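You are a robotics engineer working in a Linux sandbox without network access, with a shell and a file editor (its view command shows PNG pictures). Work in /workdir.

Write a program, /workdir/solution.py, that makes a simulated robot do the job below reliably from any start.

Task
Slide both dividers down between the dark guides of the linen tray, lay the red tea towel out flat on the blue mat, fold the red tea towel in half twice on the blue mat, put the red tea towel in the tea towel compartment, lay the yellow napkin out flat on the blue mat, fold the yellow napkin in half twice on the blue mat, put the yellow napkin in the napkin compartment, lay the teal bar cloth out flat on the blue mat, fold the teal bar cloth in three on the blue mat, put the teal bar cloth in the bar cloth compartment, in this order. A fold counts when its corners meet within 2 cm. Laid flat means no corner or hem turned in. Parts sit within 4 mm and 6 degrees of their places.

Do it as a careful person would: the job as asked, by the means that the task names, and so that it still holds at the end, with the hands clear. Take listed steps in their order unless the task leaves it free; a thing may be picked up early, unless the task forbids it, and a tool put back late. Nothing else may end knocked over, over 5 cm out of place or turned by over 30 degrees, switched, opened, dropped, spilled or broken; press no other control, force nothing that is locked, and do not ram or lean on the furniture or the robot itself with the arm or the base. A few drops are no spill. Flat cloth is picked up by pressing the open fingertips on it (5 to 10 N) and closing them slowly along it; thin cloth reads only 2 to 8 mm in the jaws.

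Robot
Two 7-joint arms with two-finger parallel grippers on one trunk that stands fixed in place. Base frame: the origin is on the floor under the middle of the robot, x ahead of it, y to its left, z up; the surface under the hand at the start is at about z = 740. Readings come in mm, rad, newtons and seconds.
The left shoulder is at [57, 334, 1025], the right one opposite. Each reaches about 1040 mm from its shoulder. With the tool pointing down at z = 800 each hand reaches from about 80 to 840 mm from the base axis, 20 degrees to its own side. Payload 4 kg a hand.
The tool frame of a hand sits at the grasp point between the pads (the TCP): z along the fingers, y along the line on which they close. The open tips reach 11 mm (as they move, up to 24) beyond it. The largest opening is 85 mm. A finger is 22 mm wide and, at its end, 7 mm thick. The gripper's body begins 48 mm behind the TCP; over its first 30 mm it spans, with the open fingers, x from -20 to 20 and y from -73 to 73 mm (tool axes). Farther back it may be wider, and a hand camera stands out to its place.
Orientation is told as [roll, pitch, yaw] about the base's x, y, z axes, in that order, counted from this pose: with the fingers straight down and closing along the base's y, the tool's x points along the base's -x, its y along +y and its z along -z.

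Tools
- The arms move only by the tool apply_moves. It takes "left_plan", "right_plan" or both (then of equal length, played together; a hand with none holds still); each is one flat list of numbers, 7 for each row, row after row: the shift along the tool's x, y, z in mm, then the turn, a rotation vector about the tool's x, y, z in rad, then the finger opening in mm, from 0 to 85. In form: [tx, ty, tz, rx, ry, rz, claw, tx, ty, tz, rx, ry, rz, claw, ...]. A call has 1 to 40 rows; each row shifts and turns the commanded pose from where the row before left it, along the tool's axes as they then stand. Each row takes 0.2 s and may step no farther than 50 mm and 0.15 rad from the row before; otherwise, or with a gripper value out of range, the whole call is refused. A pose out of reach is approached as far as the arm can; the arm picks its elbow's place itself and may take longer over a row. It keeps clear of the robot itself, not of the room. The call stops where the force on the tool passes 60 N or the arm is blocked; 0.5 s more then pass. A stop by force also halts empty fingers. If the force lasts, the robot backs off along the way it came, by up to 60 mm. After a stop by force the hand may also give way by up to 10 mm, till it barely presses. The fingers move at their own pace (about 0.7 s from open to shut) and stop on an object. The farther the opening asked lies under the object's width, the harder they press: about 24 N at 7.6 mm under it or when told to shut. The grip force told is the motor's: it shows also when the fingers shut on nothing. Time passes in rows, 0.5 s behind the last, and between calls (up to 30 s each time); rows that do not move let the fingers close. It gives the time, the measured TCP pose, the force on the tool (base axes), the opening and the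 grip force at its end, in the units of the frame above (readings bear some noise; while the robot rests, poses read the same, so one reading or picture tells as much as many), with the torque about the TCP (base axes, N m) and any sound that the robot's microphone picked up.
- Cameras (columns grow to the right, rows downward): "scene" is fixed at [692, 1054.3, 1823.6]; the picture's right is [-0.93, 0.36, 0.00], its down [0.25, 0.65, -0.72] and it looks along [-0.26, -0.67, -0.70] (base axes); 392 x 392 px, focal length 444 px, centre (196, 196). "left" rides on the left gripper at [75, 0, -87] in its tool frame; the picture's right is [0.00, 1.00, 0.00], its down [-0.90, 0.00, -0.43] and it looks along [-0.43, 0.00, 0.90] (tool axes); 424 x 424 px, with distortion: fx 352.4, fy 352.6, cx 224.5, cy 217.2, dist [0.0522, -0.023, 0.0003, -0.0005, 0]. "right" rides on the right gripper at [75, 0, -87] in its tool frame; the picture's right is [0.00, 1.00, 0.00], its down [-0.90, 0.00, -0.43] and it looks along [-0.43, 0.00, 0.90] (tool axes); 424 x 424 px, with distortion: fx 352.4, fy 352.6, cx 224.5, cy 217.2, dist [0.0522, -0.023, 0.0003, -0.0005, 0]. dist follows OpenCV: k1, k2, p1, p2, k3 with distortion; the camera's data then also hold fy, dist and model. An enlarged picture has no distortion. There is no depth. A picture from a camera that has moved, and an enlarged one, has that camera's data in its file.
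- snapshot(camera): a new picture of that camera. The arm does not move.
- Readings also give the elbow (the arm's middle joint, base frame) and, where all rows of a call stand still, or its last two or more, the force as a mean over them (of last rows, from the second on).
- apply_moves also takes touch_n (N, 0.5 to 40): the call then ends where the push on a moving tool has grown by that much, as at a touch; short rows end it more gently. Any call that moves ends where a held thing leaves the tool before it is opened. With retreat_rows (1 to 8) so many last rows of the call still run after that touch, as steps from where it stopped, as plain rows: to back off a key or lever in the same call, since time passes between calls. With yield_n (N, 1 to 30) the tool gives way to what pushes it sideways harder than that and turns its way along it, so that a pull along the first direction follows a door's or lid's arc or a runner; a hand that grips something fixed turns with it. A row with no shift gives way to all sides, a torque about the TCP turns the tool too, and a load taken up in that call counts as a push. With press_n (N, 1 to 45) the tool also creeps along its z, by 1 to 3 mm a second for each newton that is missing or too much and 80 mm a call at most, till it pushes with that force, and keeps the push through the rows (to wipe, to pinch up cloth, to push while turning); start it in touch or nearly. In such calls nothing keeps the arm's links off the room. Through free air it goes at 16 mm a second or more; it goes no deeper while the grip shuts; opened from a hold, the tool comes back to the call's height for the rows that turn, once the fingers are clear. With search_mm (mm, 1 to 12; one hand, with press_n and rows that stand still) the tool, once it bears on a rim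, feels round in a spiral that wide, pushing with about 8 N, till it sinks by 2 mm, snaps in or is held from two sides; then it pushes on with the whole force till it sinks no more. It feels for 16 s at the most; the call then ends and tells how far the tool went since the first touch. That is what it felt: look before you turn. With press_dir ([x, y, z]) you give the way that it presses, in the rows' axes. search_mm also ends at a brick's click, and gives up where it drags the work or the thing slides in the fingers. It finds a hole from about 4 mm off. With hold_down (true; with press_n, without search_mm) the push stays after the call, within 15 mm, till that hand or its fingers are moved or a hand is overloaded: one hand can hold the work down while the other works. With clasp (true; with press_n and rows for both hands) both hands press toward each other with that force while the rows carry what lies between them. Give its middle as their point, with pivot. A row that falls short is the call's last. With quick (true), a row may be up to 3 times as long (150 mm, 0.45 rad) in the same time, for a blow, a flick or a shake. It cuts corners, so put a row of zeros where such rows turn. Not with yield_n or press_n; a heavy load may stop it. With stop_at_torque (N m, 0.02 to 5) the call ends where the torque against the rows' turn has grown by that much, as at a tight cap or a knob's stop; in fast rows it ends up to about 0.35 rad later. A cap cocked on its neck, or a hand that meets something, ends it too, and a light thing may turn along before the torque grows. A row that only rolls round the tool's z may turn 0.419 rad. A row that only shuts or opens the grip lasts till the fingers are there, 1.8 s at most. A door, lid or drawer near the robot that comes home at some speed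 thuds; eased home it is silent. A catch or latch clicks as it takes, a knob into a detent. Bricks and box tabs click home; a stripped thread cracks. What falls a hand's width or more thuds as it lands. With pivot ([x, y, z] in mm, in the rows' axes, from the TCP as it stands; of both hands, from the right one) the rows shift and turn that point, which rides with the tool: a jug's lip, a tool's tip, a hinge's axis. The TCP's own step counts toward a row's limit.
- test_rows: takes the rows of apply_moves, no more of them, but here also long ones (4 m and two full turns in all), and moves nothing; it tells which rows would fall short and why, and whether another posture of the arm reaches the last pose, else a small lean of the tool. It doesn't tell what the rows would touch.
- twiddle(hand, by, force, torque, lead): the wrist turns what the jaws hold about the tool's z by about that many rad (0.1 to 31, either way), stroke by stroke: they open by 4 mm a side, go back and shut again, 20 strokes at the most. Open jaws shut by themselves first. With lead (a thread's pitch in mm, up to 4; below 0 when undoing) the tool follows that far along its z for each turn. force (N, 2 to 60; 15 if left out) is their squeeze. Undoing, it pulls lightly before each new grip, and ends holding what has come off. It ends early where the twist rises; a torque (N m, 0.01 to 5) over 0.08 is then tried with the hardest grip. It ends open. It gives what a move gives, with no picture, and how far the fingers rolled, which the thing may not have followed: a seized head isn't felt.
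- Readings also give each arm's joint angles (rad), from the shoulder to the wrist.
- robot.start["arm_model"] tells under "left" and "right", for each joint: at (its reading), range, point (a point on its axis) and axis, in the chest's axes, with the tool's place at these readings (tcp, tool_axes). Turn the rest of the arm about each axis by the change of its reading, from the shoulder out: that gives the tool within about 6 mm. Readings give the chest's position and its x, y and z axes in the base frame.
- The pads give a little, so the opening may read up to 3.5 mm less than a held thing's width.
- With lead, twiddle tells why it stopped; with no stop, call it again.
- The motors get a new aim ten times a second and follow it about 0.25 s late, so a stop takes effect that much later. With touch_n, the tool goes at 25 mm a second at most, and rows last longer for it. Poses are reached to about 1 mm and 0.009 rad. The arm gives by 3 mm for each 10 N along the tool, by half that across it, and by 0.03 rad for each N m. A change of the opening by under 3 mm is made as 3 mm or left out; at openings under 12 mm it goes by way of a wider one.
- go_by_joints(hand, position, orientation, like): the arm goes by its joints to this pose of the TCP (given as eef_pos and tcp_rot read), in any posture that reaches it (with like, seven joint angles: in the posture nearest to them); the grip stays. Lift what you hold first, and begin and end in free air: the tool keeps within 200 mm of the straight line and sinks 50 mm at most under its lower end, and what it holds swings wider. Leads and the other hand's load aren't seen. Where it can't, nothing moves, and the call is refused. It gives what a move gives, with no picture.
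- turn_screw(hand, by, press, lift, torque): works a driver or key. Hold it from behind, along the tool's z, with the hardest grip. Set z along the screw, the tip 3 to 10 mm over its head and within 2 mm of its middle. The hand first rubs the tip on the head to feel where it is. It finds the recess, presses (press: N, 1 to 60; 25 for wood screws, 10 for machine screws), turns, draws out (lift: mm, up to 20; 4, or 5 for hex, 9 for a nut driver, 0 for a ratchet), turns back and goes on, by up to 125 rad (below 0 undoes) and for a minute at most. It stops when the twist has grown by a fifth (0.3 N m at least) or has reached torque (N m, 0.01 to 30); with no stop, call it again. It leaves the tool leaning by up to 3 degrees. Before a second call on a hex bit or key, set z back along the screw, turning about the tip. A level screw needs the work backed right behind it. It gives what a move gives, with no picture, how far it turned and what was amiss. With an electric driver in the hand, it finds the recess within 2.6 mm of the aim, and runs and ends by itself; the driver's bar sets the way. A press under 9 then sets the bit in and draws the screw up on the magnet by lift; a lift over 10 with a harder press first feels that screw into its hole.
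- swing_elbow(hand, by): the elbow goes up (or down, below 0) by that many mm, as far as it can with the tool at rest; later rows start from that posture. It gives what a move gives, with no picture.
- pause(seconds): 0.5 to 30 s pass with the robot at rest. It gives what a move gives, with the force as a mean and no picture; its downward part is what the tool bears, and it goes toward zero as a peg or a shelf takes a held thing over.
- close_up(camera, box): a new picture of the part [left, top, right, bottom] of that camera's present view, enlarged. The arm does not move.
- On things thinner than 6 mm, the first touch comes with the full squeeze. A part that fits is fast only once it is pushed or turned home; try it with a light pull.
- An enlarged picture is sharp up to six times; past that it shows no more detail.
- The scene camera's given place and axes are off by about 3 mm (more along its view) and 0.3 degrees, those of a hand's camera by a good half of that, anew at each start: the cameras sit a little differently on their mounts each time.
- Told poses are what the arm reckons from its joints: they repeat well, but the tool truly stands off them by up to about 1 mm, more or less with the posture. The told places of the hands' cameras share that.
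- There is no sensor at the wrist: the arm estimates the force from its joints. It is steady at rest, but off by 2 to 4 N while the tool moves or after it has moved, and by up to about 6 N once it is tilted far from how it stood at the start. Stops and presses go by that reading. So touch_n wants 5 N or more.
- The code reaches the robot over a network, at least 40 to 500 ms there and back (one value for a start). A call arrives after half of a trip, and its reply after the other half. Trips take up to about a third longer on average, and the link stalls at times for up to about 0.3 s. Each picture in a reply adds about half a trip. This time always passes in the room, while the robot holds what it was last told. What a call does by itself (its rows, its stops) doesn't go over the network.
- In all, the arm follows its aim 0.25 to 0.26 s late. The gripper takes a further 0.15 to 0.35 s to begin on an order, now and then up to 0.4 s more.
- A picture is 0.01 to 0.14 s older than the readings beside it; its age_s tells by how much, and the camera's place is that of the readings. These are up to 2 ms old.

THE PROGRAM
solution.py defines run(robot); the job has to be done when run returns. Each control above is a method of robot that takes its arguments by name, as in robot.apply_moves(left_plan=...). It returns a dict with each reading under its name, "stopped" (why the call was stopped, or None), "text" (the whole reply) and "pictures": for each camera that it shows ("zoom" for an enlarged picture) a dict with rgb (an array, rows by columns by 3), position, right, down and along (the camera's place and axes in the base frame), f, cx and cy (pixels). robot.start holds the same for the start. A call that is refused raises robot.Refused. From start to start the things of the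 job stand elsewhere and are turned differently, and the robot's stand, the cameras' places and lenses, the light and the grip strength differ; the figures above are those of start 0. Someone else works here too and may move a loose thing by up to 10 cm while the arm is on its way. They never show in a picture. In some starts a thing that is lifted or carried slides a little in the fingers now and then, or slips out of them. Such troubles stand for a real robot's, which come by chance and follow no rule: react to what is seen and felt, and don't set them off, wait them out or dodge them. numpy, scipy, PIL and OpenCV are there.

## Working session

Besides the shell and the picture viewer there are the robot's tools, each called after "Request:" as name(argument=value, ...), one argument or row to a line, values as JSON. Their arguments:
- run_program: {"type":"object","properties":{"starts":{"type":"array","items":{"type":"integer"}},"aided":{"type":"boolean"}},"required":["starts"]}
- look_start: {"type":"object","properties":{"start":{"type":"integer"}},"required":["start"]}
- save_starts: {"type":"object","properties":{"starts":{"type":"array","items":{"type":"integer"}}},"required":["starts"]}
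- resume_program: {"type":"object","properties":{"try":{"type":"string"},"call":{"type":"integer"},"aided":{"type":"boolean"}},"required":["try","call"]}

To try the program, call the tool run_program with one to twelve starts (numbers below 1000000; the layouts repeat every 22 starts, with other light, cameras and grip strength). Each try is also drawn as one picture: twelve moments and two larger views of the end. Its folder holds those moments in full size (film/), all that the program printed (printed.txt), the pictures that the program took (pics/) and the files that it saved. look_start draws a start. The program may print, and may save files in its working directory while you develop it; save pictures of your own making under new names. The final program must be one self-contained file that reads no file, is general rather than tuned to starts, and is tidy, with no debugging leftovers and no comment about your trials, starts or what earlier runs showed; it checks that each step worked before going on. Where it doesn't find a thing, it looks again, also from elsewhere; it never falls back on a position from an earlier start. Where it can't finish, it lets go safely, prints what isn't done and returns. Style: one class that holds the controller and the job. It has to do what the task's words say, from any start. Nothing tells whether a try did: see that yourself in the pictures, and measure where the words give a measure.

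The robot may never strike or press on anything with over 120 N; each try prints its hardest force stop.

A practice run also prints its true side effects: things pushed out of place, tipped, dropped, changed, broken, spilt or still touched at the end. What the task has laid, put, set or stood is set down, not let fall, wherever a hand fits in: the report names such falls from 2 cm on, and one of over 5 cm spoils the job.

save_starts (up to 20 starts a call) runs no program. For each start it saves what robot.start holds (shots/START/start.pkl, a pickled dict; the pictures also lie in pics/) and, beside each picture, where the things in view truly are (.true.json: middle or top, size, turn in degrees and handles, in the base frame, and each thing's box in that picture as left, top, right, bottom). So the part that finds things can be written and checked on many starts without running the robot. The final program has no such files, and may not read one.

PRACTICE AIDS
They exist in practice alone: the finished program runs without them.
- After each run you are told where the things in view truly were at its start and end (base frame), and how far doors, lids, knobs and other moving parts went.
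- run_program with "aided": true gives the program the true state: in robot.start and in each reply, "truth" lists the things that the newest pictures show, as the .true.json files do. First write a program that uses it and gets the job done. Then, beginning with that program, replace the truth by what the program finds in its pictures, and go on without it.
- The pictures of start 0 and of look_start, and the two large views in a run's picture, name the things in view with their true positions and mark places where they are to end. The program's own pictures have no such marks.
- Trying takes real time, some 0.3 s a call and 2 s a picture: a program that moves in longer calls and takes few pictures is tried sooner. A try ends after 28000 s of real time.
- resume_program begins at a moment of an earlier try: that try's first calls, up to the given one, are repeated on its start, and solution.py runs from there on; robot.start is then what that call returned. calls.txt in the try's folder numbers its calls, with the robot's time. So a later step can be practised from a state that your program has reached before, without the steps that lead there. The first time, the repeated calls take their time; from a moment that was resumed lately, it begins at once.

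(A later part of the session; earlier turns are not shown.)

```bash
cd /workdir; for n in 109 113 115; do echo == $n; awk '/> carry /{p=1} /RES held right/{if(p){print; exit}} p' runs/063_start$n/log.txt | cut -c1-200; done
```

```text
== 109
[205   433  787] > carry yellow [[317.74  59.52]
 [330.24 -76.3 ]
 [470.67 -61.02]
 [456.22  76.2 ]] [1. 0.]
[205   433  787] > scoop right [[470.67 -61.02]
 [330.24 -76.3 ]
 [456.22  76.2 ]
 [317.74  59.52]] 46
[206   440  791]     . apply 19  l[453  10 837] w56.3 F[-0.6 -0.8  1.1] j[ 0.6  0.7  0.1  1.5 -0.4  1.  -2. ] r[ 496 -133  872] w56.3 F[0.6 0.2 0.6] j[-0.7  1.1 -1.   1.8 -0.3  0.7  0.4]
[206   440  791] > pinch {left: [447.64   4.88 762.     4.81   0.18   0.17]} 46 {left: [-0.99 -0.11]} [-9.94, -1.08, 42, 0, -0.22, 0.18]
[207   442  792]     . apply 3  l[452   9 831] w46.4 F[ 0.5 -1.4  0.8] j[ 0.6  0.7  0.1  1.5 -0.4  1.  -2. ] r[ 496 -133  872] w56.3 F[0.7 0.  0.4] j[-0.7  1.1 -1.   1.8 -0.3  0.7  0.4]
[208   443  793]     . apply 1  l[452   9 797] w46.4 F[-0.3 -1.   1.6] j[ 0.6  0.8  0.1  1.6 -0.4  0.9 -1.9]
[209   445  794]     . apply 5 {'touch_n': 7} l[453   9 773] w46.4 F[ 0.4 -0.3  0.4] j[ 0.6  0.8  0.1  1.6 -0.4  0.8 -1.9]
[210   449  807]     . apply 14 {'press_n': 10} l[432   6 769] w3.5 F[ 3.1 -0.5 10. ] j[ 0.6  0.8  0.1  1.6 -0.4  0.8 -1.9]
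[211   451  813]     . apply 3  l[415  10 807] w1.9 F[ 0.  -1.4 -0.3] j[ 0.5  0.6 -0.1  2.  -0.6  0.4 -1.7]
[211   451  813] < pinch True
[212   454  820]     . apply 6  r[487 -34 785] w56.3 F[-1.  -0.8 -0.4] j[-0.5  1.3 -0.9  1.8 -0.3  0.4  0.4]
[213   456  827]     . apply 6  r[416 -41 785] w56.3 F[-1.1  0.4  1.2] j[-0.6  1.3 -1.   2.  -0.3  0.2  0.5]
[214   456  829] PK 8 scoop lift l w1.9 c1 [-30, -104, 49] (0.24, 802.0, [[318, -71, 750], [318, -54, 748], [298, -59, 743], [297, -60, 744]])
[215   458  834]     . apply 3  l[424  11 771] w1.9 F[-1.7  0.2  3.9] j[ 0.4  0.7 -0.2  2.  -0.6  0.3 -1.6]
[216   460  840]     . apply 4 {'press_n': 5} l[424  10 771] w1.9 F[-1.6  0.4  4.6] j[ 0.4  0.7 -0.2  2.  -0.6  0.3 -1.6]
[217   460  841] PK 9 scoop pinned l w1.9 c1 [-42, -114, 15] (0.24, 776.0, [[317, -71, 750], [316, -54, 748], [297, -59, 743], [297, -60, 744]])
[218   462  848]     . apply 4  r[374 -47 784] w56.0 F[-0.3 -0.3  2.8] j[-0.6  1.4 -1.   2.2 -0.3  0.1  0.5]
[219   462  851] PK 10 carry in r w56.0 c1 [-62, 28, -2] (0.25, 779.0, [[311, -64, 752], [312, -48, 749], [289, -49, 743], [289, -50, 744]])
[220   465  861]     . apply 8  r[375 -63 763] w1.6 F[0.5 1.1 2.6] j[-0.7  1.4 -0.9  2.1 -0.2  0.1  0.6]
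[221   466  866]     . apply 1  l[424  10 777] w1.9 F[ 0.2 -0.1  0. ] j[ 0.4  0.7 -0.2  2.  -0.6  0.3 -1.7]
[222   468  872]     . apply 1  l[424  10 777] w32.0 F[ 0.4 -0.1  0.1] j[ 0.4  0.7 -0.2  2.  -0.6  0.3 -1.7]
[223   470  880]     . apply 6  l[412 130 917] w32.0 F[-0.5 -1.   0.1] j[ 0.2  0.3 -0.   2.  -0.5  0.7 -1.6]
[223   470  880] RES held right 1.6 42.3
== 113
[207   378  685] > carry yellow [[ 316.53  -52.  ]
 [ 334.05 -187.67]
 [ 468.35 -171.11]
 [ 455.15  -36.79]] [1. 0.]
[207   378  685] > scoop right [[ 468.35 -171.11]
 [ 334.05 -187.67]
 [ 455.15  -36.79]
 [ 316.53  -52.  ]] 46
[208   384  688]     . apply 19  l[ 448 -101  835] w56.4 F[-0.8  2.4  0.3] j[ 0.3  1.1 -0.9  1.3 -2.5 -1.1  0.3] r[ 494 -242  872] w56.4 F[-0.7 -4.1  3.3] j[-0.3  0.9  0.1  1.7 -0.9  1.4  1.1]
[208   384  688] > pinch {left: [ 445.82 -105.4   762.      4.83    0.18    0.17]} 46 {left: [-0.99 -0.12]} [-9.92, -1.22, 42, 0, -0.22, 0.17]
[209   385  689]     . apply 3  l[ 450 -101  831] w46.3 F[-0.3  2.8 -0.1] j[ 0.3  1.1 -0.9  1.3 -2.6 -1.1  0.3] r[ 494 -242  872] w56.4 F[-0.7 -4.1  3.3] j[-0.3  0.9  0.1  1.7 -0.9  1.4  1.1]
[210   386  690]     . apply 1  l[ 450 -101  798] w46.3 F[-1.1  3.4  0.5] j[ 0.3  1.1 -0.9  1.3 -2.5 -1.1  0.3]
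[211   387  691]     . apply 6 {'touch_n': 7} l[ 450 -101  772] w46.3 F[-0.4  0.9  0.8] j[ 0.3  1.1 -0.9  1.3 -2.5 -1.   0.3]
[212   391  700]     . apply 14 {'press_n': 10} l[ 431 -104  768] w3.6 F[ 1.9  4.  10. ] j[ 0.3  1.1 -0.9  1.4 -2.5 -1.   0.3]
[213   392  705]     . apply 3  l[ 412 -100  807] w3.6 F[-0.8  2.6 -0.4] j[ 0.3  0.9 -0.8  1.7 -2.3 -0.5  0. ]
[213   392  705] < pinch True
[214   394  711]     . apply 6  r[ 483 -143  784] w56.4 F[ 0.  -5.5  0.3] j[-0.2  1.  -0.   1.8 -1.1  1.1  1.2]
[215   396  716]     . apply 6  r[ 419 -154  784] w55.9 F[ 9.2 -1.5  1.8] j[-0.3  1.  -0.   2.  -1.2  1.   1.4]
[216   396  717] PK 8 scoop lift l w3.9 c3 [-56, -73, 63] (0.19, 830.0, [[330, -194, 743], [333, -190, 746], [331, -196, 743], [340, -192, 744]])
[217   397  722]     . apply 3  l[ 422 -100  772] w3.6 F[-0.3  3.2  3.2] j[ 0.3  1.  -0.8  1.7 -2.3 -0.5  0. ]
[218   398  726]     . apply 4 {'press_n': 5} l[ 422 -100  772] w3.6 F[-0.2  3.5  3.6] j[ 0.3  1.  -0.8  1.7 -2.3 -0.5  0. ]
[219   398  727] PK 9 scoop pinned l w3.6 c3 [-68, -92, 30] (0.22, 795.0, [[328, -194, 743], [331, -190, 747], [330, -196, 743], [339, -192, 744]])
[220   400  732]     . apply 4  r[ 377 -158  784] w56.4 F[ 0.3 -4.2  1.4] j[-0.3  1.  -0.   2.1 -1.2  1.   1.5]
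[221   400  733] PK 10 carry in r w56.4 c3 [-48, 38, -29] (0.22, 795.0, [[322, -188, 746], [324, -184, 752], [323, -190, 751], [332, -186, 753]])
[222   402  741]     . apply 8  r[ 379 -174  763] w2.9 F[ 0.2 -2.9  1.7] j[-0.3  1.  -0.   2.1 -1.1  1.   1.5]
[223   403  744]     . apply 1  l[422 -99 777] w3.6 F[-0.5  2.6 -1.9] j[ 0.3  0.9 -0.8  1.7 -2.3 -0.5  0. ]
[224   404  749]     . apply 1  l[422 -99 777] w31.7 F[-0.4  2.8 -1. ] j[ 0.3  0.9 -0.8  1.7 -2.3 -0.5  0. ]
[225   406  755]     . apply 6  l[408  20 917] w31.7 F[-0.4  1.9 -1.2] j[-0.2  0.7 -1.2  1.9 -2.5 -0.7  0.3]
[225   406  755] RES held right 2.9 25.1
== 115
[214   442  804] > carry yellow [[ 311.86  -56.2 ]
 [ 326.64 -187.2 ]
 [ 462.1  -170.11]
 [ 449.38  -34.43]] [1. 0.]
[214   442  804] > scoop right [[ 462.1  -170.11]
 [ 326.64 -187.2 ]
 [ 449.38  -34.43]
 [ 311.86  -56.2 ]] 46
[215   447  807]     . apply 19  l[ 444 -100  835] w56.4 F[ 3.1 -0.1  0. ] j[ 0.9  0.9  0.4  1.3 -0.6  1.2 -2. ] r[ 488 -240  873] w56.4 F[ 1.2  1.8 -0.6] j[-0.6  0.9 -0.3  1.7 -0.7  1.2  0.9]
[215   447  807] > pinch {left: [ 439.88 -104.41  762.      4.82    0.18    0.17]} 46 {left: [-0.99 -0.13]} [-9.92, -1.25, 42, 0, -0.22, 0.17]
[216   448  808]     . apply 3  l[ 444 -100  832] w46.4 F[ 3.3  0.9 -0.1] j[ 0.9  0.9  0.4  1.3 -0.6  1.1 -2. ] r[ 487 -239  873] w56.4 F[ 1.   1.9 -0.5] j[-0.6  0.9 -0.3  1.7 -0.7  1.2  0.9]
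[217   449  808]     . apply 1  l[ 445 -101  798] w46.4 F[ 2.9  0.8 -0.3] j[ 0.9  0.9  0.4  1.3 -0.7  1.1 -2. ]
[218   451  810]     . apply 5 {'touch_n': 7} l[444 -99 772] w46.4 F[ 2.7 -0.3 -0.5] j[ 0.9  1.   0.4  1.4 -0.7  1.  -1.9]
[219   455  819]     . apply 14 {'press_n': 10} l[ 425 -102  768] w2.4 F[6.  0.5 9.7] j[ 1.   0.9  0.4  1.4 -0.7  1.  -1.9]
[220   456  823]     . apply 3  l[406 -99 805] w2.4 F[ 3.1 -0.6  0.5] j[ 1.   0.7  0.3  1.8 -0.9  0.6 -1.7]
[220   456  823] < pinch True
[221   458  828]     . apply 6  r[ 477 -143  783] w56.4 F[ 1.6  0.6 -0.1] j[-0.4  1.1 -0.4  1.8 -0.9  0.9  1.1]
[222   460  833]     . apply 6  r[ 408 -152  784] w56.4 F[ 2.6  0.6 -0.3] j[-0.5  1.1 -0.4  2.  -0.9  0.8  1.2]
[223   460  834] PK 8 scoop lift l w2.4 c1 [-49, -93, 56] (0.24, 806.0, [[302, -184, 743], [321, -183, 747], [320, -193, 743], [302, -180, 745]])
[224   461  838]     . apply 3  l[417 -99 771] w2.4 F[2.5 0.4 6.2] j[ 0.9  0.8  0.2  1.8 -0.9  0.5 -1.6]
[225   463  845]     . apply 8 {'press_n': 5} l[431 -96 769] w32.0 F[ 1.9 -0.1  3.1] j[ 0.9  0.8  0.2  1.7 -0.9  0.5 -1.6]
[226   464  849]     . apply 4 {'press_n': 5} l[431 -96 769] w32.0 F[1.8 0.5 5. ] j[ 0.9  0.8  0.2  1.7 -0.9  0.5 -1.6]
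[227   464  849] PK 9 scoop pinned l w32.0 c1 [-60, -119, 21] (0.25, 767.0, [[298, -179, 743], [320, -181, 747], [320, -191, 743], [297, -176, 746]])
[228   466  854]     . apply 4  r[ 371 -157  784] w56.0 F[3.1 0.9 2.5] j[-0.6  1.1 -0.4  2.1 -1.   0.7  1.3]
[229   466  855] PK 10 carry in r w56.0 c1 [-59, 36, -13] (0.25, 767.0, [[292, -170, 743], [313, -172, 748], [313, -182, 744], [290, -165, 746]])
[230   468  862]     . apply 8  r[ 371 -174  763] w2.0 F[2.4 2.8 3.4] j[-0.6  1.1 -0.4  2.1 -0.9  0.7  1.4]
[231   469  865]     . apply 1  l[431 -97 774] w32.0 F[3.1 0.4 0.8] j[ 0.9  0.8  0.2  1.7 -0.9  0.5 -1.6]
[232   470  867]     . apply 1  l[431 -97 774] w32.0 F[3.  0.4 0.7] j[ 0.9  0.8  0.2  1.7 -0.9  0.5 -1.6]
[233   472  872]     . apply 6  l[419  22 915] w32.0 F[ 1.9  0.6 -0.8] j[ 0.8  0.4  0.4  1.9 -0.7  0.8 -1.7]
[233   472  872] RES held right 2.0 41.7
```

```bash
cd /workdir; grep -vE "apply|go_by" runs/063_start114/log.txt | cut -c1-200 | sed -n 1,60p; echo; awk '/> take_divider/{n++} n==2' runs/063_start114/log.txt | cut -c1-220 | head -40
```

```text
[  2    24   17] > find_mat
[ 20    55   51] > tray_at [ 538.16 -489.92]
[ 24    67   60] < tray_at [ 524.42 -511.04  764.      6.28    0.      0.  ]
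[ 25    67   61] > fit_divider 60.50
[ 25    67   61] > tray_has_moved
[ 26    67   62] < tray_has_moved False
[ 33    79   72] > dividers_in <pic> [ 750.85 -172.61]
[ 33    79   74] < dividers_in [[ 699.44 -157.61  766.      1.25    0.      0.  ], [ 746.96 -171.69  766.      1.25    0.      0.  ]]
[ 33    79   74] > take_divider right [ 699.44 -157.61  766.      1.25    0.      0.  ] [ 699.44 -157.61  768.     -1.89    0.     -0.  ]
[ 39    95   86] < take_divider True
[ 39    95   86] > slide_in [0, 0] [ 584.92 -510.97  768.  ] -4.71
[ 40   101   94] < slide_in False
[ 40   101   94] > tray_has_moved
[ 41   101   95] < tray_has_moved False
[ 48   110  104] > dividers_in <pic> [ 752.42 -171.4 ]
[ 48   110  105] < dividers_in [[ 748.48 -171.49  766.      1.25    0.      0.  ]]
[ 48   110  105] > take_divider right [ 748.48 -171.49  766.      1.25    0.      0.  ] [ 748.48 -171.49  768.     -5.03   -0.06   -0.19]
[ 54   126  116] < take_divider True
[ 54   126  116] > slide_in [0, -0.20] [ 584.92 -510.97  768.  ] -4.71
[ 56   130  120] > tray_has_moved
[ 57   130  121] < tray_has_moved False
[ 70   151  144] < slide_in False
[ 70   151  144] > stand_divider right [0, -0.20] [439.7 -60.  762. ] -4.71
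[ 76   164  158] > tray_has_moved
[ 77   164  159] < tray_has_moved False
[ 83   172  169] > dividers_in <pic> [439.7 -60. ]
[ 83   172  170] < dividers_in [[439.98 -60.03 762.     1.57   0.     0.  ]]
[ 83   172  170] > take_divider right [439.98 -60.03 762.     1.57   0.     0.  ] [439.98 -60.03 764.    -1.57   0.     0.  ]
[ 89   190  183] < take_divider True
[ 89   190  183] > slide_in [0, 0] [ 584.92 -510.97  768.  ] -4.71
[ 91   198  193] > tray_has_moved
[ 92   198  194] < tray_has_moved False
[104   218  222] > is_seated [ 584.92 -510.97  768.  ] -4.71
[110   232  260] < is_seated True
[110   232  260] < slide_in True
[110   232  260] > fit_divider -120.50
[110   232  260] > tray_has_moved
[111   232  262] < tray_has_moved False
[130   264  299] > dividers_in <pic> [404.04 248.36]
[130   264  299] < dividers_in []
[140   281  314] > dividers_in <pic> [726.96 -18.09]
[140   281  315] < dividers_in []
[144   291  321] EXC Traceback (most recent call last):
  File "/workdir/dev/dbg.py", line 67, in guarded
    try: f()
         ~^^
  File "solution.py", line 8, in go
    for slot in SLOTS: c.fit_divider(slot)
                       ~~~~~~~~~~~~~^^^^^^
  File "/workdir/dev/dbg.py", line 44, in g
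    try: r = f(*a, **k)
             ~^^^^^^^^^
  File "/workdir/dev/job.py", line 940, in fit_divider
    found = self.find_dividers(near)
  File "/workdir/dev/job.py", line 797, in find_dividers
    raise Stuck("a divider is not to be seen")
job.Stuck: a divider is not to be seen


[ 48   110  105] > take_divider right [ 748.48 -171.49  766.      1.25    0.      0.  ] [ 748.48 -171.49  768.     -5.03   -0.06   -0.19]
[ 49   118  109]     . apply 14  l[ 402  399 1066] w26.3 F[-0.5 -0.6  1.4] j[-0.6  0.1 -0.4  1.7  0.1  1.4 -1.4] r[ 747 -176  901] w25.9 F[-0.4  0.5 -0.7] j[ 0.1  1.  -0.2  0.6 -0.   1.4 -2.1]
[ 51   120  111]     . apply 2  r[ 747 -176  823] w25.9 F[-1.7  2.2  0.1] j[ 0.1  1.1 -0.2  0.8 -0.   1.2 -2. ]
[ 52   122  112]     . apply 6 {'touch_n': 7} r[ 747 -176  792] w25.9 F[0.2 0.5 0.8] j[ 0.1  1.1 -0.2  0.8  0.   1.1 -2. ]
[ 53   124  114]     . apply 1  r[ 747 -176  792] w5.9 F[0.1 0.6 1. ] j[ 0.1  1.1 -0.2  0.8  0.   1.1 -2. ]
[ 54   126  116]     . apply 4  r[ 746 -176  871] w5.9 F[-1.3  2.3 -2. ] j[ 0.1  1.1 -0.2  0.7  0.   1.3 -2.1]
[ 54   126  116] < take_divider True
[ 54   126  116] > slide_in [0, -0.20] [ 584.92 -510.97  768.  ] -4.71
[ 55   128  119]     . apply 9  r[ 584 -516  878] w5.9 F[ 0.   1.7 -2. ] j[-0.6  0.8 -0.3  1.2  0.1  1.2 -1.2]
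[ 56   130  120]     . apply 1  r[ 586 -516  856] w5.9 F[-0.7  1.2 -2.8] j[-0.6  0.8 -0.3  1.3  0.1  1.1 -1.3]
[ 56   130  120] > tray_has_moved
[ 57   130  121] < tray_has_moved False
[ 58   133  123]     . apply 5 {'touch_n': 8} r[ 584 -516  836] w5.9 F[-0.5  1.   0.2] j[-0.6  0.8 -0.3  1.3  0.1  1.1 -1.3] stopped in row 5 (right hand): the force on the tool changed by as much as was asked; the comma
[ 59   134  125]     . apply 1  r[ 585 -516  836] w5.9 F[-1.7  0.7  3.1] j[-0.6  0.8 -0.3  1.3  0.1  1.  -1.3]
[ 60   135  126]     . apply 1  r[ 585 -516  836] w5.9 F[-4.3  0.4  8.2] j[-0.6  0.8 -0.3  1.3  0.1  1.  -1.3]
[ 61   136  128]     . apply 1  r[ 586 -516  836] w5.9 F[-4.  -2.3 11.5] j[-0.6  0.8 -0.3  1.3  0.1  1.1 -1.3]
[ 62   138  130]     . apply 1  r[ 585 -507  824] w5.9 F[-0.6  1.7 -1.2] j[-0.5  0.9 -0.3  1.3  0.1  1.  -1.3]
[ 63   140  133]     . apply 1  r[ 585 -512  834] w5.9 F[-1.4  1.5 -2.2] j[-0.6  0.8 -0.3  1.3  0.1  1.  -1.3]
[ 64   142  134]     . apply 1  r[ 584 -508  833] w5.9 F[ 0.9  1.2 -2.9] j[-0.5  0.8 -0.3  1.3  0.1  1.  -1.3]
[ 65   143  135]     . apply 1  r[ 586 -508  833] w5.9 F[ 0.5  2.1 -2.8] j[-0.5  0.8 -0.3  1.3  0.1  1.  -1.3]
[ 66   144  137]     . apply 1  r[ 584 -507  834] w5.9 F[-0.9  1.7 -0.8] j[-0.5  0.8 -0.3  1.3  0.1  1.  -1.3]
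[ 67   145  138]     . apply 1  r[ 585 -505  832] w5.9 F[ 1.   2.  -2.8] j[-0.5  0.8 -0.3  1.3  0.1  1.  -1.3]
[ 68   148  140]     . apply 11 {'touch_n': 9} r[ 586 -509  816] w5.9 F[0. 1. 1.] j[-0.6  0.9 -0.3  1.3  0.1  1.  -1.2] stopped in row 7 (right hand): the force on the tool changed by as much as was asked; the commanded 
[ 69   149  143]     . apply 3 {'press_n': 8} r[ 585 -508  812] w5.9 F[-1.3  2.1  5.5] j[-0.6  0.9 -0.3  1.3  0.1  1.  -1.2]
[ 70   151  144]     . apply 3  r[ 586 -508  870] w5.9 F[ 1.7  1.5 -2.6] j[-0.6  0.8 -0.3  1.3  0.   1.2 -1.2]
[ 70   151  144] < slide_in False
[ 70   151  144] > stand_divider right [0, -0.20] [439.7 -60.  762. ] -4.71
[ 71   154  148]     . apply 11  r[441 -64 875] w5.9 F[-1.   2.5 -1.9] j[ 0.2  0.5 -0.3  1.8 -0.   0.7 -2.1]
[ 72   156  150]     . apply 2  r[439 -65 823] w5.9 F[ 1.7  3.  -2.7] j[ 0.3  0.6 -0.3  1.9  0.   0.6 -2.1]
[ 73   159  153]     . apply 9 {'touch_n': 8} r[440 -66 786] w5.9 F[0.1 2.4 1.5] j[ 0.3  0.7 -0.3  1.9  0.   0.5 -2.1] stopped in row 9 (right hand): the force on the tool changed by as much as was asked; the commanded p
[ 74   160  155]     . apply 3 {'press_n': 5} r[440 -64 786] w5.9 F[-0.5  3.1  4.9] j[ 0.3  0.7 -0.3  1.9  0.   0.5 -2.1]
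[ 75   162  157]     . apply 1  r[440 -64 786] w30.0 F[0.  3.2 0.7] j[ 0.3  0.7 -0.3  1.9  0.   0.5 -2.1]
[ 76   164  158]     . apply 2  r[440 -64 844] w30.0 F[-2.2  2.9 -1.3] j[ 0.3  0.6 -0.3  1.8 -0.   0.6 -2.1]
[ 76   164  158] > tray_has_moved
[ 77   164  159] < tray_has_moved False
[ 78   168  163]     . apply 10  l[ 329   52 1058] w85.1 F[ 1.3 -0.7 -0.7] j[ 0.2  0.3 -0.8  1.6  0.2  1.4 -2.6] r[ 331 -171 1056] w85.1 F[-1.6  1.8 -1.8] j[ 0.3  0.  -0.3  1.8  0.   1.3 -2.1]
[ 81   172  167]     . apply 4  l[ 470   49 1057] w85.1 F[0.1 1.4 0.1] j[ 0.2  0.5 -0.7  1.2  0.3  1.5 -2.4] r[ 470 -170 1056] w85.1 F[-1.3  1.7 -1.9] j[ 0.2  0.3 -0.3  1.4  0.1  1.4 -2. ]
[ 83   172  169] > dividers_in <pic> [439.7 -60. ]
[ 83   172  170] < dividers_in [[439.98 -60.03 762.     1.57   0.     0.  ]]
```

View /workdir/runs/063_start114/film.png

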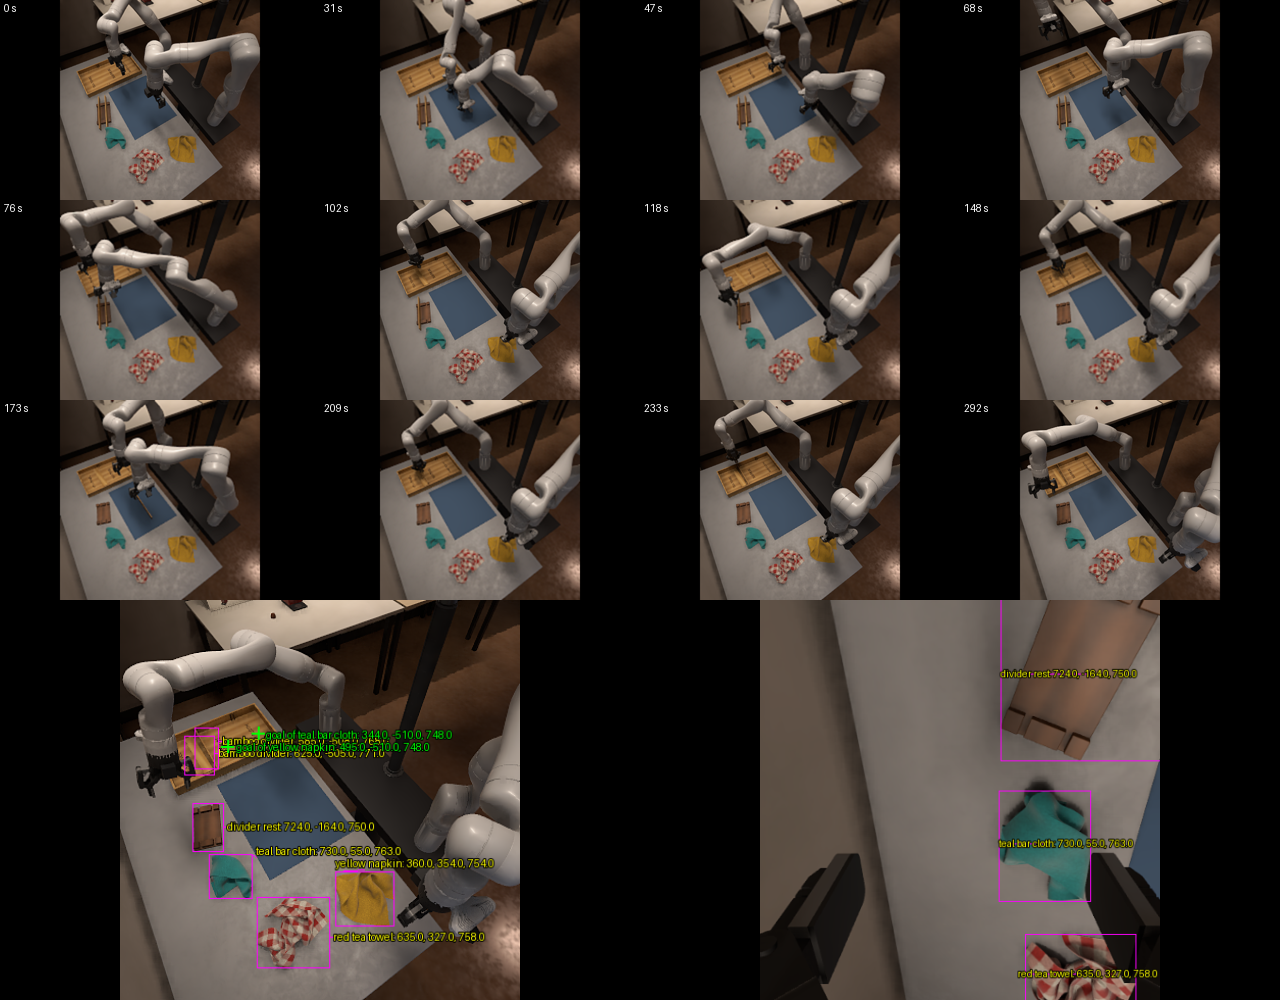

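```bash
cd /workdir; awk '/> take_divider/{n++} n==1' runs/063_start114/log.txt | cut -c1-400 | head -14; grep -n "slide_in False" runs/063_start*/log.txt | cut -c1-100; for n in 100 101; do grep -E "left the tool" runs/062_start$n/log.txt | cut -c1-330; done
```

```text
[ 33    79   74] > take_divider right [ 699.44 -157.61  766.      1.25    0.      0.  ] [ 699.44 -157.61  768.     -1.89    0.     -0.  ]
[ 34    87   78]     . apply 22  l[ 400  399 1064] w26.3 F[ 0.3 -0.1 -0.5] j[-0.5  0.1 -0.4  1.7  0.   1.3 -1.4] r[ 700 -158  902] w26.3 F[0.2 1.6 0.1] j[ 0.1  1.1 -0.8  0.7  0.7  1.5  0.7]
[ 36    90   80]     . apply 2  r[ 699 -158  822] w26.3 F[-1.2  1.6  0.1] j[ 0.   1.1 -0.7  0.8  0.7  1.3  0.7]
[ 37    92   82]     . apply 5 {'touch_n': 7} r[ 700 -158  793] w26.3 F[ 0.2  3.1 -1.1] j[ 0.   1.2 -0.7  0.9  0.7  1.3  0.7]
[ 38    94   83]     . apply 1  r[ 700 -158  793] w5.9 F[ 0.3  2.9 -0.7] j[ 0.   1.2 -0.7  0.9  0.7  1.3  0.7]
[ 39    95   86]     . apply 4  r[ 700 -158  872] w5.9 F[-0.7  1.7 -1.7] j[ 0.   1.1 -0.8  0.8  0.7  1.4  0.7]
[ 39    95   86] < take_divider True
[ 39    95   86] > slide_in [0, 0] [ 584.92 -510.97  768.  ] -4.71
[ 40   101   94]     . apply 24  r[ 586 -511  881] w0.0 F[ 0.2  2.9 -1.4] j[-0.4  0.7 -0.2  1.3  0.2  1.1 -1.3] stopped in row 24 (right hand): the held thing left the tool; the commanded pose is now the measured one
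[ 40   101   94] < slide_in False
[ 40   101   94] > tray_has_moved
[ 41   101   95] < tray_has_moved False
[ 43   106   99]     . apply 12  l[ 638  -58 1056] w84.7 F[ 0.6  0.3 -0.5] j[ 0.5  0.9 -0.4  0.5  0.3  1.6 -2.3] r[ 641 -281 1056] w84.7 F[-1.1  2.7 -1.1] j[ 0.   0.7 -0.2  0.8  0.1  1.6 -1.7]
[ 46   110  102]     . apply 4  l[ 771  -56 1054] w84.7 F[2.2 1.5 0.1] j[ 0.4  0.9 -0.4  0.5  0.4  1.2 -2.2] r[ 776 -283 1056] w84.7 F[ 0.8  2.4 -0.3] j[ 0.   0.9 -0.1  0.5  0.1  1.5 -1.7]
runs/063_start114/log.txt:30:[ 40   101   94] < slide_in False
runs/063_start114/log.txt:62:[ 70   151  144] < slide_in False
[150   238  354]     . apply 9  r[ 424 -232  871] w0.0 F[-0.8 -0.3  0.1] j[ 0.5  0.4  0.3  2.  -0.1  0.8 -1.7] stopped in row 5 (right hand): the held thing left the tool; the commanded pose is now the measured one
[ 69   129  164]     . apply 28  r[ 534 -356  877] w0.0 F[ 1.1  1.4 -1.4] j[-0.1  0.6 -0.1  1.7  0.1  0.9 -0.5] heard: thud stopped in row 19 (right hand): the held thing left the tool; the commanded pose is now the measured one
[ 83   148  191]     . apply 4  r[ 522 -320  871] w0.0 F[ 0.7 -0.3 -1. ] j[-0.1  0.6 -0.2  1.7  0.1  0.9 -0.4] stopped in row 4 (right hand): the held thing left the tool; the commanded pose is now the measured one
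[135   251  346]     . apply 5 {'touch_n': 8} r[ 586 -513  833] w0.0 F[-0.1  1.8 -0.8] j[-0.7  0.9 -0.8  1.4  0.8  1.1 -1.8] stopped in row 5 (right hand): the held thing left the tool; the commanded pose is now the measured one
```

```bash
cd /workdir; grep -E "left the tool" runs/06[0-3]_start*/log.txt runs/03[01]_start*/log.txt runs/027_start*/log.txt | sed -E 's/F\[[^]]*\]//g; s/j\[[^]]*\]//g' | cut -c6-230
```

```text
061_start87/log.txt:[316   665 1706]     . apply 24  l[ 439   25 1135] w10.5   stopped in row 7 (left hand): the held thing left the tool; the commanded pose is now the measured one
061_start92/log.txt:[219   441 1028]     . apply 1 {'touch_n': 5} l[ 292  139 1029] w2.0   r[ 277 -140 1016] w2.9   stopped in row 1 (left hand): the held thing left the tool; the commanded pose is now the measured one
061_start94/log.txt:[ 68   123  164]     . apply 25  r[468  24 872] w0.0   heard: thud stopped in row 5 (right hand): the held thing left the tool; the commanded pose is now the measured one
062_start100/log.txt:[150   238  354]     . apply 9  r[ 424 -232  871] w0.0   stopped in row 5 (right hand): the held thing left the tool; the commanded pose is now the measured one
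062_start101/log.txt:[ 69   129  164]     . apply 28  r[ 534 -356  877] w0.0   heard: thud stopped in row 19 (right hand): the held thing left the tool; the commanded pose is now the measured one
062_start101/log.txt:[ 83   148  191]     . apply 4  r[ 522 -320  871] w0.0   stopped in row 4 (right hand): the held thing left the tool; the commanded pose is now the measured one
062_start101/log.txt:[135   251  346]     . apply 5 {'touch_n': 8} r[ 586 -513  833] w0.0   stopped in row 5 (right hand): the held thing left the tool; the commanded pose is now the measured one
062_start102/log.txt:[223   506 1372]     . apply 22  r[ 439 -126 1054] w8.6   stopped in row 20 (right hand): the held thing left the tool; the commanded pose is now the measured one
062_start102/log.txt:[268   637 1770]     . apply 25  r[ 440  -95 1005] w7.4   stopped in row 15 (right hand): the held thing left the tool; the commanded pose is now the measured one
062_start103/log.txt:[321   712 1988]     . apply 6 {'touch_n': 5} l[ 402  150 1062] w0.0   r[ 401 -169 1049] w1.6   stopped in row 6 (left hand): the held thing left the tool; the commanded pose is now the measured one
062_start111/log.txt:[285   713 1975]     . apply 16  l[ 489    5 1139] w8.9   stopped in row 7 (left hand): the held thing left the tool; the commanded pose is now the measured one
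062_start96/log.txt:[433   870 2683]     . apply 3  l[419 -52 799] w0.0   stops so far: 1 stopped in row 3 (left hand): the held thing left the tool; the commanded pose is now the measured one
062_start98/log.txt:[195   474 1275]     . apply 24  r[ 489 -204 1041] w8.8   stopped in row 22 (right hand): the held thing left the tool; the commanded pose is now the measured one
062_start99/log.txt:[340   649 1977]     . apply 6 {'touch_n': 5} l[ 401  221 1057] w0.0   r[ 402 -101 1050] w1.7   stopped in row 6 (left hand): the held thing left the tool; the commanded pose is now the measured one
063_start104/log.txt:[327   683 1400]     . apply 6 {'touch_n': 5} l[ 401  218 1051] w1.5   r[ 402  -96 1055] w0.0   stopped in row 6 (right hand): the held thing left the tool; the commanded pose is now the measured one
063_start108/log.txt:[ 92   191  194]     . apply 4  r[442 -58 870] w0.0   stopped in row 4 (right hand): the held thing left the tool; the commanded pose is now the measured one
063_start110/log.txt:[174   315  540]     . apply 17  r[ 441  -27 1180] w8.7   stopped in row 5 (right hand): the held thing left the tool; the commanded pose is now the measured one
063_start113/log.txt:[138   236  399]     . apply 17  l[441 -28 993] w9.1   stopped in row 10 (left hand): the held thing left the tool; the commanded pose is now the measured one
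063_start114/log.txt:[ 40   101   94]     . apply 24  r[ 586 -511  881] w0.0   stopped in row 24 (right hand): the held thing left the tool; the commanded pose is now the measured one
063_start118/log.txt:[146   282  490]     . apply 17  l[ 438   28 1063] w8.8   stopped in row 12 (left hand): the held thing left the tool; the commanded pose is now the measured one
063_start119/log.txt:[446   978 2034]     . apply 24  l[ 439   28 1191] w8.8   stopped in row 4 (left hand): the held thing left the tool; the commanded pose is now the measured one
063_start119/log.txt:[449   985 2052]     . apply 24  l[ 439   22 1180] w9.2   stopped in row 5 (left hand): the held thing left the tool; the commanded pose is now the measured one
031_start1/log.txt:[ 39    83   77]     . apply 4  r[ 600 -120  870] w0.0  stopped in row 4 (right hand): the held thing left the tool; the commanded pose is now the measured one
031_start1/log.txt:[ 69   137  130]     . apply 15  l[490 -49 867] w22.2  stopped in row 15 (left hand): the held thing left the tool; the commanded pose is now the measured one
027_start6/log.txt:[ 42    84   85]     . apply 4  r[690  52 861] w0.0  stopped in row 4 (right hand): the held thing left the tool; the commanded pose is now the measured one
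```

```bash
cd /workdir; awk '/> lift_in_half/{n++} n==1' runs/063_start107/log.txt | cut -c1-300 | head -24; tail -32 runs/063_start107/log.txt | cut -c1-260 | head -20; cat dev/fake.py dev/t7.py
```

```text
[286   503  974] > lift_in_half [[226.7  184.52]
 [238.23 -90.06]
 [512.46 -73.67]
 [497.17 195.68]] [1. 0.]
[286   503  974] > pinch {left: [362.58 177.11 742.     4.76   0.     0.  ], right: [374.7  -68.88 742.    -4.66   0.     0.  ]} 42
[287   506  975]     . apply 7  l[362 177 830] w42.3 F[-0.3 -1.7 -1.7] j[-0.2  0.7 -1.   2.1 -2.3 -0.8  0.2] r[375 -69 836] w42.3 F[-0.1 -0.1  1.8] j[ 3.1 -0.9  2.   2.   0.9  1.  -3.1] right hand out of reach, approached as far as the arm can: row 7 (row 7: joint 1, 7 at its end (1 is at the should
[288   507  976]     . apply 1  l[364 177 830] w42.3 F[-0.4 -1.7 -1.6] j[-0.2  0.7 -1.   2.1 -2.3 -0.8  0.2] r[375 -71 831] w42.3 F[-1.4  0.4  1. ] j[ 3.1 -0.9  2.   2.   1.   1.  -3.1]
[289   507  977]     . apply 1  l[361 177 795] w42.3 F[ 1.  -0.3 -1. ] j[-0.1  0.7 -0.9  2.2 -2.2 -0.7  0.1] r[375 -71 831] w42.3 F[-1.5  0.2  0.9] j[ 3.1 -0.9  2.   2.   1.   1.  -3.1] right hand out of reach, approached as far as the arm can: row 1 (row 1: joint 1, 7 at its end (1 is at the should
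[289   507  977] < pinch False
[289   507  977] > give_up_hold [left, right]
[290   509  978]     . apply 1  l[362 177 796] w50.4 F[ 0.8 -1.5 -0.3] j[-0.2  0.7 -0.9  2.2 -2.2 -0.7  0.1]
[291   510  979]     . apply 3  l[362 177 876] w50.4 F[ 0.1 -1.5 -0.3] j[-0.3  0.6 -1.1  2.1 -2.5 -0.9  0.3]
[292   512  980]     . apply 7  l[ 401  408 1067] w50.4 F[-1.3 -1.6 -1.6] j[-1.3  0.5 -1.6  1.7 -2.6 -1.5  1.2]
[293   513  980]     . apply 2  r[377 -73 822] w42.3 F[-0.7 -0.4  1.3] j[ 3.1 -0.9  2.   2.   1.   1.  -3.1] right hand out of reach, approached as far as the arm can: row 1 (row 1: joint 1, 7 at its end (1 is at the shoulder); short by 11.0 mm and 0.017 rad)
[294   514  981]     . apply 1  r[377 -73 822] w50.4 F[-0.8 -0.3  1.5] j[ 3.1 -0.9  2.   2.   1.   1.  -3.1]
[295   516  982]     . apply 3  r[377 -74 903] w50.4 F[-0.1 -0.7  0.3] j[ 3.  -0.7  1.9  1.9  0.8  1.1 -2.9]
[296   518  983]     . apply 9  r[ 401 -400 1065] w50.4 F[-0.6  0.2  0.7] j[ 1.9 -0.7  1.3  1.7  0.7  1.7 -2.2]
[296   518  983] > look_at_mat yellow
[297   520  985]     . apply 7  l[ 391  140 1096] w85.0 F[-1.  -0.7 -2.2] j[-0.4  0.4 -1.3  1.5 -2.7 -1.5  0.6] r[ 389 -119 1096] w85.0 F[-1.6 -0.1  0.4] j[ 2.7 -0.5  1.6  1.5  0.5  1.6 -2.6]
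[299   520  986]   T (0.98, 750.0, [[512, -72, 743], [240, -91, 743], [228, 184, 743], [503, 192, 743]])
[299   520  986]   Q [[227, 184], [238, -90], [513, -73], [498, 195]] sides [271. 274. 275. 269.] misfit 4.6 blunt [2.1 1.4 3.2 3.1]
[299   520  986] RES stage yellow 0 (0.98, 750.0, [[512, -72, 743], [240, -91, 743], [228, 184, 743], [503, 192, 743]]) pairs [264. 273. 275. 264.] spread 386.0
[397   657 1085] REFUSED go_by_joints it found no way there; nothing moved
[397   657 1085] EXC Traceback (most recent call last):
  File "/workdir/dev/dbg.py", line 67, in guarded
    try: f()
         ~^^
  File "solution.py", line 11, in go
    for k in range(2): c.do_cloth(['red', 'yellow'][(n + k) % 2])
                       ~~~~~~~~~~^^^^^^^^^^^^^^^^^^^^^^^^^^^^^^^^
  File "/workdir/dev/dbg.py", line 189, in do_cloth
    c.colour = colour; return do(colour)
                              ~~^^^^^^^^
  File "/workdir/dev/dbg.py", line 44, in g
    try: r = f(*a, **k)
             ~^^^^^^^^^
  File "/workdir/dev/job.py", line 1641, in do_cloth
    self.take_posture(hand)
    ~~~~~~~~~~~~~~~~~^^^^^^
  File "/workdir/dev/job.py", line 516, in take_posture
    self.reading = self.robot.go_by_joints(hand=hand, position=(pose[:3] + [0, 0, TIP]).tolist(),
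                   ~~~~~~~~~~~~~~~~~~~~~~~^^^^^^^^^^^^^^^^^^^^^^^^^^^^^^^^^^^^^^^^^^^^^^^^^^^^^^^
"""A kinematic stand-in for the robot, to catch plain errors and refused rows before a try."""
import sys, pickle; sys.path.insert(0, '/workdir/dev')
from dbg import *
import glob
class Fake(LinenJob):
    def __init__(s, mat, pics=None):
        class R: start = {}
        super().__init__(R()); s.mat = np.array(mat, float); s.tray = np.r_[s.mat + [85, -420], 764, 0, 0, 0]
        s.P = {h: s.rest_pose(h) for h in HANDS}; s.reading = dict(stopped=None, text=''); s.pics = pics; s.worst = {}
    def log(s, *a): print(*a)
    def pose(s, h): return s.P[h].copy()
    def width(s, h): return max(s.grip[h], 1.5)
    def force(s, h): return np.zeros(3)
    def picture(s, cam): return s.pics.pop(0)
    def play(s, path, grips=None, **o):
        import inspect
        who = [f.function for f in inspect.stack() if f.function not in ('play', 'move', 'nudge', 'set_fingers', '<module>')][0]
        for k, poses in enumerate(path):
            for h, p in poses.items():
                a, b = axes_of(s.P[h]), axes_of(p); ang = Rotation.from_matrix(a.T @ b).magnitude(); d = np.linalg.norm(p[:3] - TIP * b[:, 2] - s.P[h][:3] + TIP * a[:, 2])
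                if ang > .15 or d > 50: print('REFUSED', who, ang, d)
                s.P[h] = p
                if grips is not None: s.grip[h] = np.broadcast_to(grips, len(path))[k]
            low = min((arm_of(h, p)[0][4:13, 2] - ARM_RADII[4:13]).min() for h, p in s.P.items()) - s.level
            w = s.worst.setdefault(who, [np.zeros(7), 9, 999, 999]); w[3] = min(w[3], (np.linalg.norm(np.maximum(np.abs(arm_of('right', s.P['right'])[0] - s.tray[:3]) - TRAY / 2, 0), axis=1) - ARM_RADII).min()); w[0] = np.maximum(w[0], faults(s.P, 0)); w[1] = min(w[1], *[wrist_room(h, p) for h, p in s.P.items()]); w[2] = min(w[2], low)
        return True
    def show(s):
        for k, w in s.worst.items():
            if w[0].max() > 5 or w[1] < .3 or w[2] < 20 or w[3] < 25: print('   ', k, w[0].round(), 'room %.2f low %d tray %d' % tuple(w[1:]))
if __name__ == '__main__':
    from show import load
    for mat in ([440, 10], [440, -90], [440, 210], [490, -140], [390, 10]):
        for colour in ('red', 'teal'):
            c = Fake(mat); print(mat, colour); c.width = lambda h: max(c.grip[h], 1.5)
            def tips_from(hand, colour, az):
                axis = c.work_place()
                out = heading(az); pose = pose_at(axis, c.level + 75, az + SIDE[hand] * np.pi, 0.77 * out)
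                c.move(eased({hand: shifted(pose, np.r_[265 * out, 118] - axes_of(pose) @ CAMERA)})[0], grip=85)
                p = c.pose(hand); eye = p[:3] + axes_of(p) @ CAMERA; H = c.pose(OTHER[hand])
                pts = H[:3] + spun(np.array([[30, 20, 0.], [48, 20, 18], [12, 20, 18]]) - [0, 0, 370 if colour == 'red' else 250], H[3])
                return eye, [pts - eye], lambda p: np.zeros(len(p), bool)
            c.side_view = tips_from
            t = np.linspace(0, 6.28, 100); mid = c.mat + ([200, 430] if colour == 'red' else [290, 150])
            print(c.open_in_air(dict(outline=mid + 80 * heading(t).T, middle=mid), colour)); c.show(); c.worst = {}
            for tr in HANDS:
                top = c.presenting(OTHER[tr], colour, .6); c.P.update(top); c.P.update(c.tracing(tr, top[OTHER[tr]], CLOTHS[colour]['size'][0] - 50, 40)); c.lay_out(tr, colour, .6); print('  tracer', tr); c.show(); c.worst = {}
from fake import *
for mat in ([440, 10], [440, 210], [490, -140], [390, 10]):
    c = Fake(mat); print(mat); c.tray_has_moved = lambda: False; c.is_put_away = lambda *a: True; c.width = lambda h: max(c.grip[h], 3.5)
    c.shape_in = lambda *a: dict(outline=np.vstack([np.linspace(c.q[k], c.q[(k + 1) % 4], 100) for k in range(4)])); c.picture = lambda cam: None
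    def rect(mid, sx, sy): return c.mat + mid + np.array([[-1, -1], [1, -1], [1, 1], [-1, 1]]) * [sx / 2, sy / 2]
    for colour, w, d in (('red', 412, 273), ('yellow', 275, 275)):
        c.lift_in_half(rect([-20, 14], d, w), AHEAD); y = min(230 - w / 2, 50)
        c.q = rect([-77, y], d / 2, w); c.fold_end_over(colour, c.q, AHEAD)
        print(c.put_away(colour, rect([-77, y - w / 4], d / 2, w / 2), None), c.put_away(colour, rect([-77, -94 + w / 4], d / 2, w / 2), None)); c.show(); c.worst = {}
    c.fold_in_three(rect([-30, 50], 247, 247), AHEAD); print(c.put_away('teal', rect([50, 50], 86, 247), None)); c.show()
```

```bash
cd /workdir; cat > dev/joints.py <<'EOF'
import sys, re, glob, numpy as np
for d in sorted(sum([glob.glob(f'/workdir/runs/{g}') for g in sys.argv[1].split(',')], [])):
    st = {'l': (1, 1), 'r': (1, 1)}; ev = []; step = ''
    for l in open(d + '/log.txt'):
        m = re.search(r'\] > (\w+)', l)
        if m: step = m.group(1)
        call = l[1:4].strip()
        for h, j in re.findall(r' ([lr])\[[^]]*\] w[\d.]+ F\[[^]]*\] j\[([^]]*)\]', l):
            j = np.array(j.split(), float); s = list(st[h])
            if abs(j[1]) > .35: s[0] = int(np.sign(j[1]))
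            if abs(j[5]) > .35: s[1] = int(np.sign(j[5]))
            if tuple(s) != st[h]: ev.append(f"{call}:{step[:8]}:{h}{'+-'[s[0] < 0]}{'+-'[s[1] < 0]}"); st[h] = tuple(s)
        m = re.search(r'(left|right) hand out of reach.*?\(row \d+: ([^(;]*)', l)
        if m: ev.append(f'[{call} {step[:8]} {m.group(1)[0]} {m.group(2)[:22]}]')
    print(d[-12:], ' '.join(ev)[:900])
EOF
python3 dev/joints.py '063_*,062_*'
```

```text
062_start100 
062_start101 
062_start102 185:hand_ove:r-+ 186:trace_he:r++ 244:hand_ove:l-+ 245:trace_he:l++
062_start103 196:pinch:l+- 229:look_at_:l++
062_start105 187:pinch:l+- [220 pinch l joint 7 at its end ] [221 pinch l joint 7 at its end ] [223 pinch l joint 6, 7 at its end ] [226 pinch l joint 6, 7 at its end ] [227 pinch l joint 6, 7 at its end ] [229 give_up_ l joint 6, 7 at its end ] 239:look_at_:l++
062_start106 179:hand_ove:r-+ 183:trace_he:r++
062_start111 405:hand_ove:r-+ 406:trace_he:r++
062_start116 [135 stand_di r joint 4 at its end ] [137 stand_di r joint 4 at its end ]
/062_start96 167:hand_ove:r-+ 168:trace_he:r++
/062_start97 356:hand_ove:r-+ 357:hand_ove:r++ 389:hand_ove:l-+ 390:hand_ove:l++
/062_start98 
/062_start99 212:pinch:r+- 232:look_at_:r++
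063_start104 290:hand_ove:l-+ [331 give_up_ l joint 1 at its end ]
063_start107 266:trace_he:r-+ 284:look_at_:l+- [287 pinch r joint 1, 7 at its end ] [289 pinch r joint 1, 7 at its end ] [293 give_up_ r joint 1, 7 at its end ] [300 pinch r joint 1, 7 at its end ] [302 pinch r joint 1, 7 at its end ] [306 give_up_ r joint 1, 7 at its end ] [313 pinch r joint 1, 7 at its end ] [314 pinch r joint 1, 7 at its end ] [315 pinch r joint 1, 7 at its end ] [319 give_up_ r joint 1, 7 at its end ] [327 pinch r joint 1, 7 at its end ] [331 give_up_ r joint 1, 7 at its end ] [338 pinch r joint 1, 7 at its end ] [340 pinch r joint 1, 7 at its end ] [344 give_up_ r joint 1, 7 at its end ] [352 pinch r joint 1, 7 at its end ] [356 give_up_ r joint 1, 7 at its end ] [364 pinch r joint 1, 7 at its end ] [368 give_up_ r joint 1, 7 at its end ] [376 pinch r joint 1, 7 at its end ] [380 give_up_ r joint 1, 7 at its end ] [388 pinch r joint 1, 7 at its end ] [392 give_up_ r joint 1, 7 a
063_start108 
063_start109 242:pinch:r+- [249 pinch r joint 4 at its end ] [250 look_at_ r joint 4 at its end ] [255 scoop r joint 4 at its end ] [256 scoop r joint 4 at its end ] 259:scoop:r++ [261 scoop r joint 4 at its end ] 262:scoop:r+- [262 scoop r joint 4 at its end ] [269 pinch r joint 4 at its end ] [274 pinch r joint 4 at its end ]
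063_start110 140:hand_ove:l-+ 141:hand_ove:l++ 169:hand_ove:r-+ 170:trace_he:r++ 279:stretch:r+- [376 pinch r joint 6, 7 at its end ] 387:look_at_:r++
063_start112 
063_start113 200:pinch:l+- [238 pinch l joint 7 at its end ] [239 pinch l joint 7 at its end ] [241 pinch l joint 6, 7 at its end ] [244 pinch l joint 6, 7 at its end ] [245 pinch l joint 6, 7 at its end ] [247 give_up_ l joint 6, 7 at its end ] 257:look_at_:l++
063_start114 
063_start115 278:pinch:r+- [278 pinch r joint 4 at its end ] [280 pinch r joint 4 at its end ] [284 pinch r joint 4 at its end ] [290 scoop r joint 4 at its end ] [291 scoop r joint 4 at its end ] [296 scoop r joint 4 at its end ] [297 scoop r joint 4 at its end ] [303 pinch r joint 4 at its end ] [304 pinch r joint 4 at its end ] [310 pinch r joint 4 at its end ]
063_start117 322:stretch:l+- 327:look_at_:l++
063_start118 
063_start119 387:hand_ove:r-+ 388:trace_he:r++ 482:hand_ove:r-+ 483:hand_ove:r++ 531:hand_ove:l-+ 532:hand_ove:l++
```

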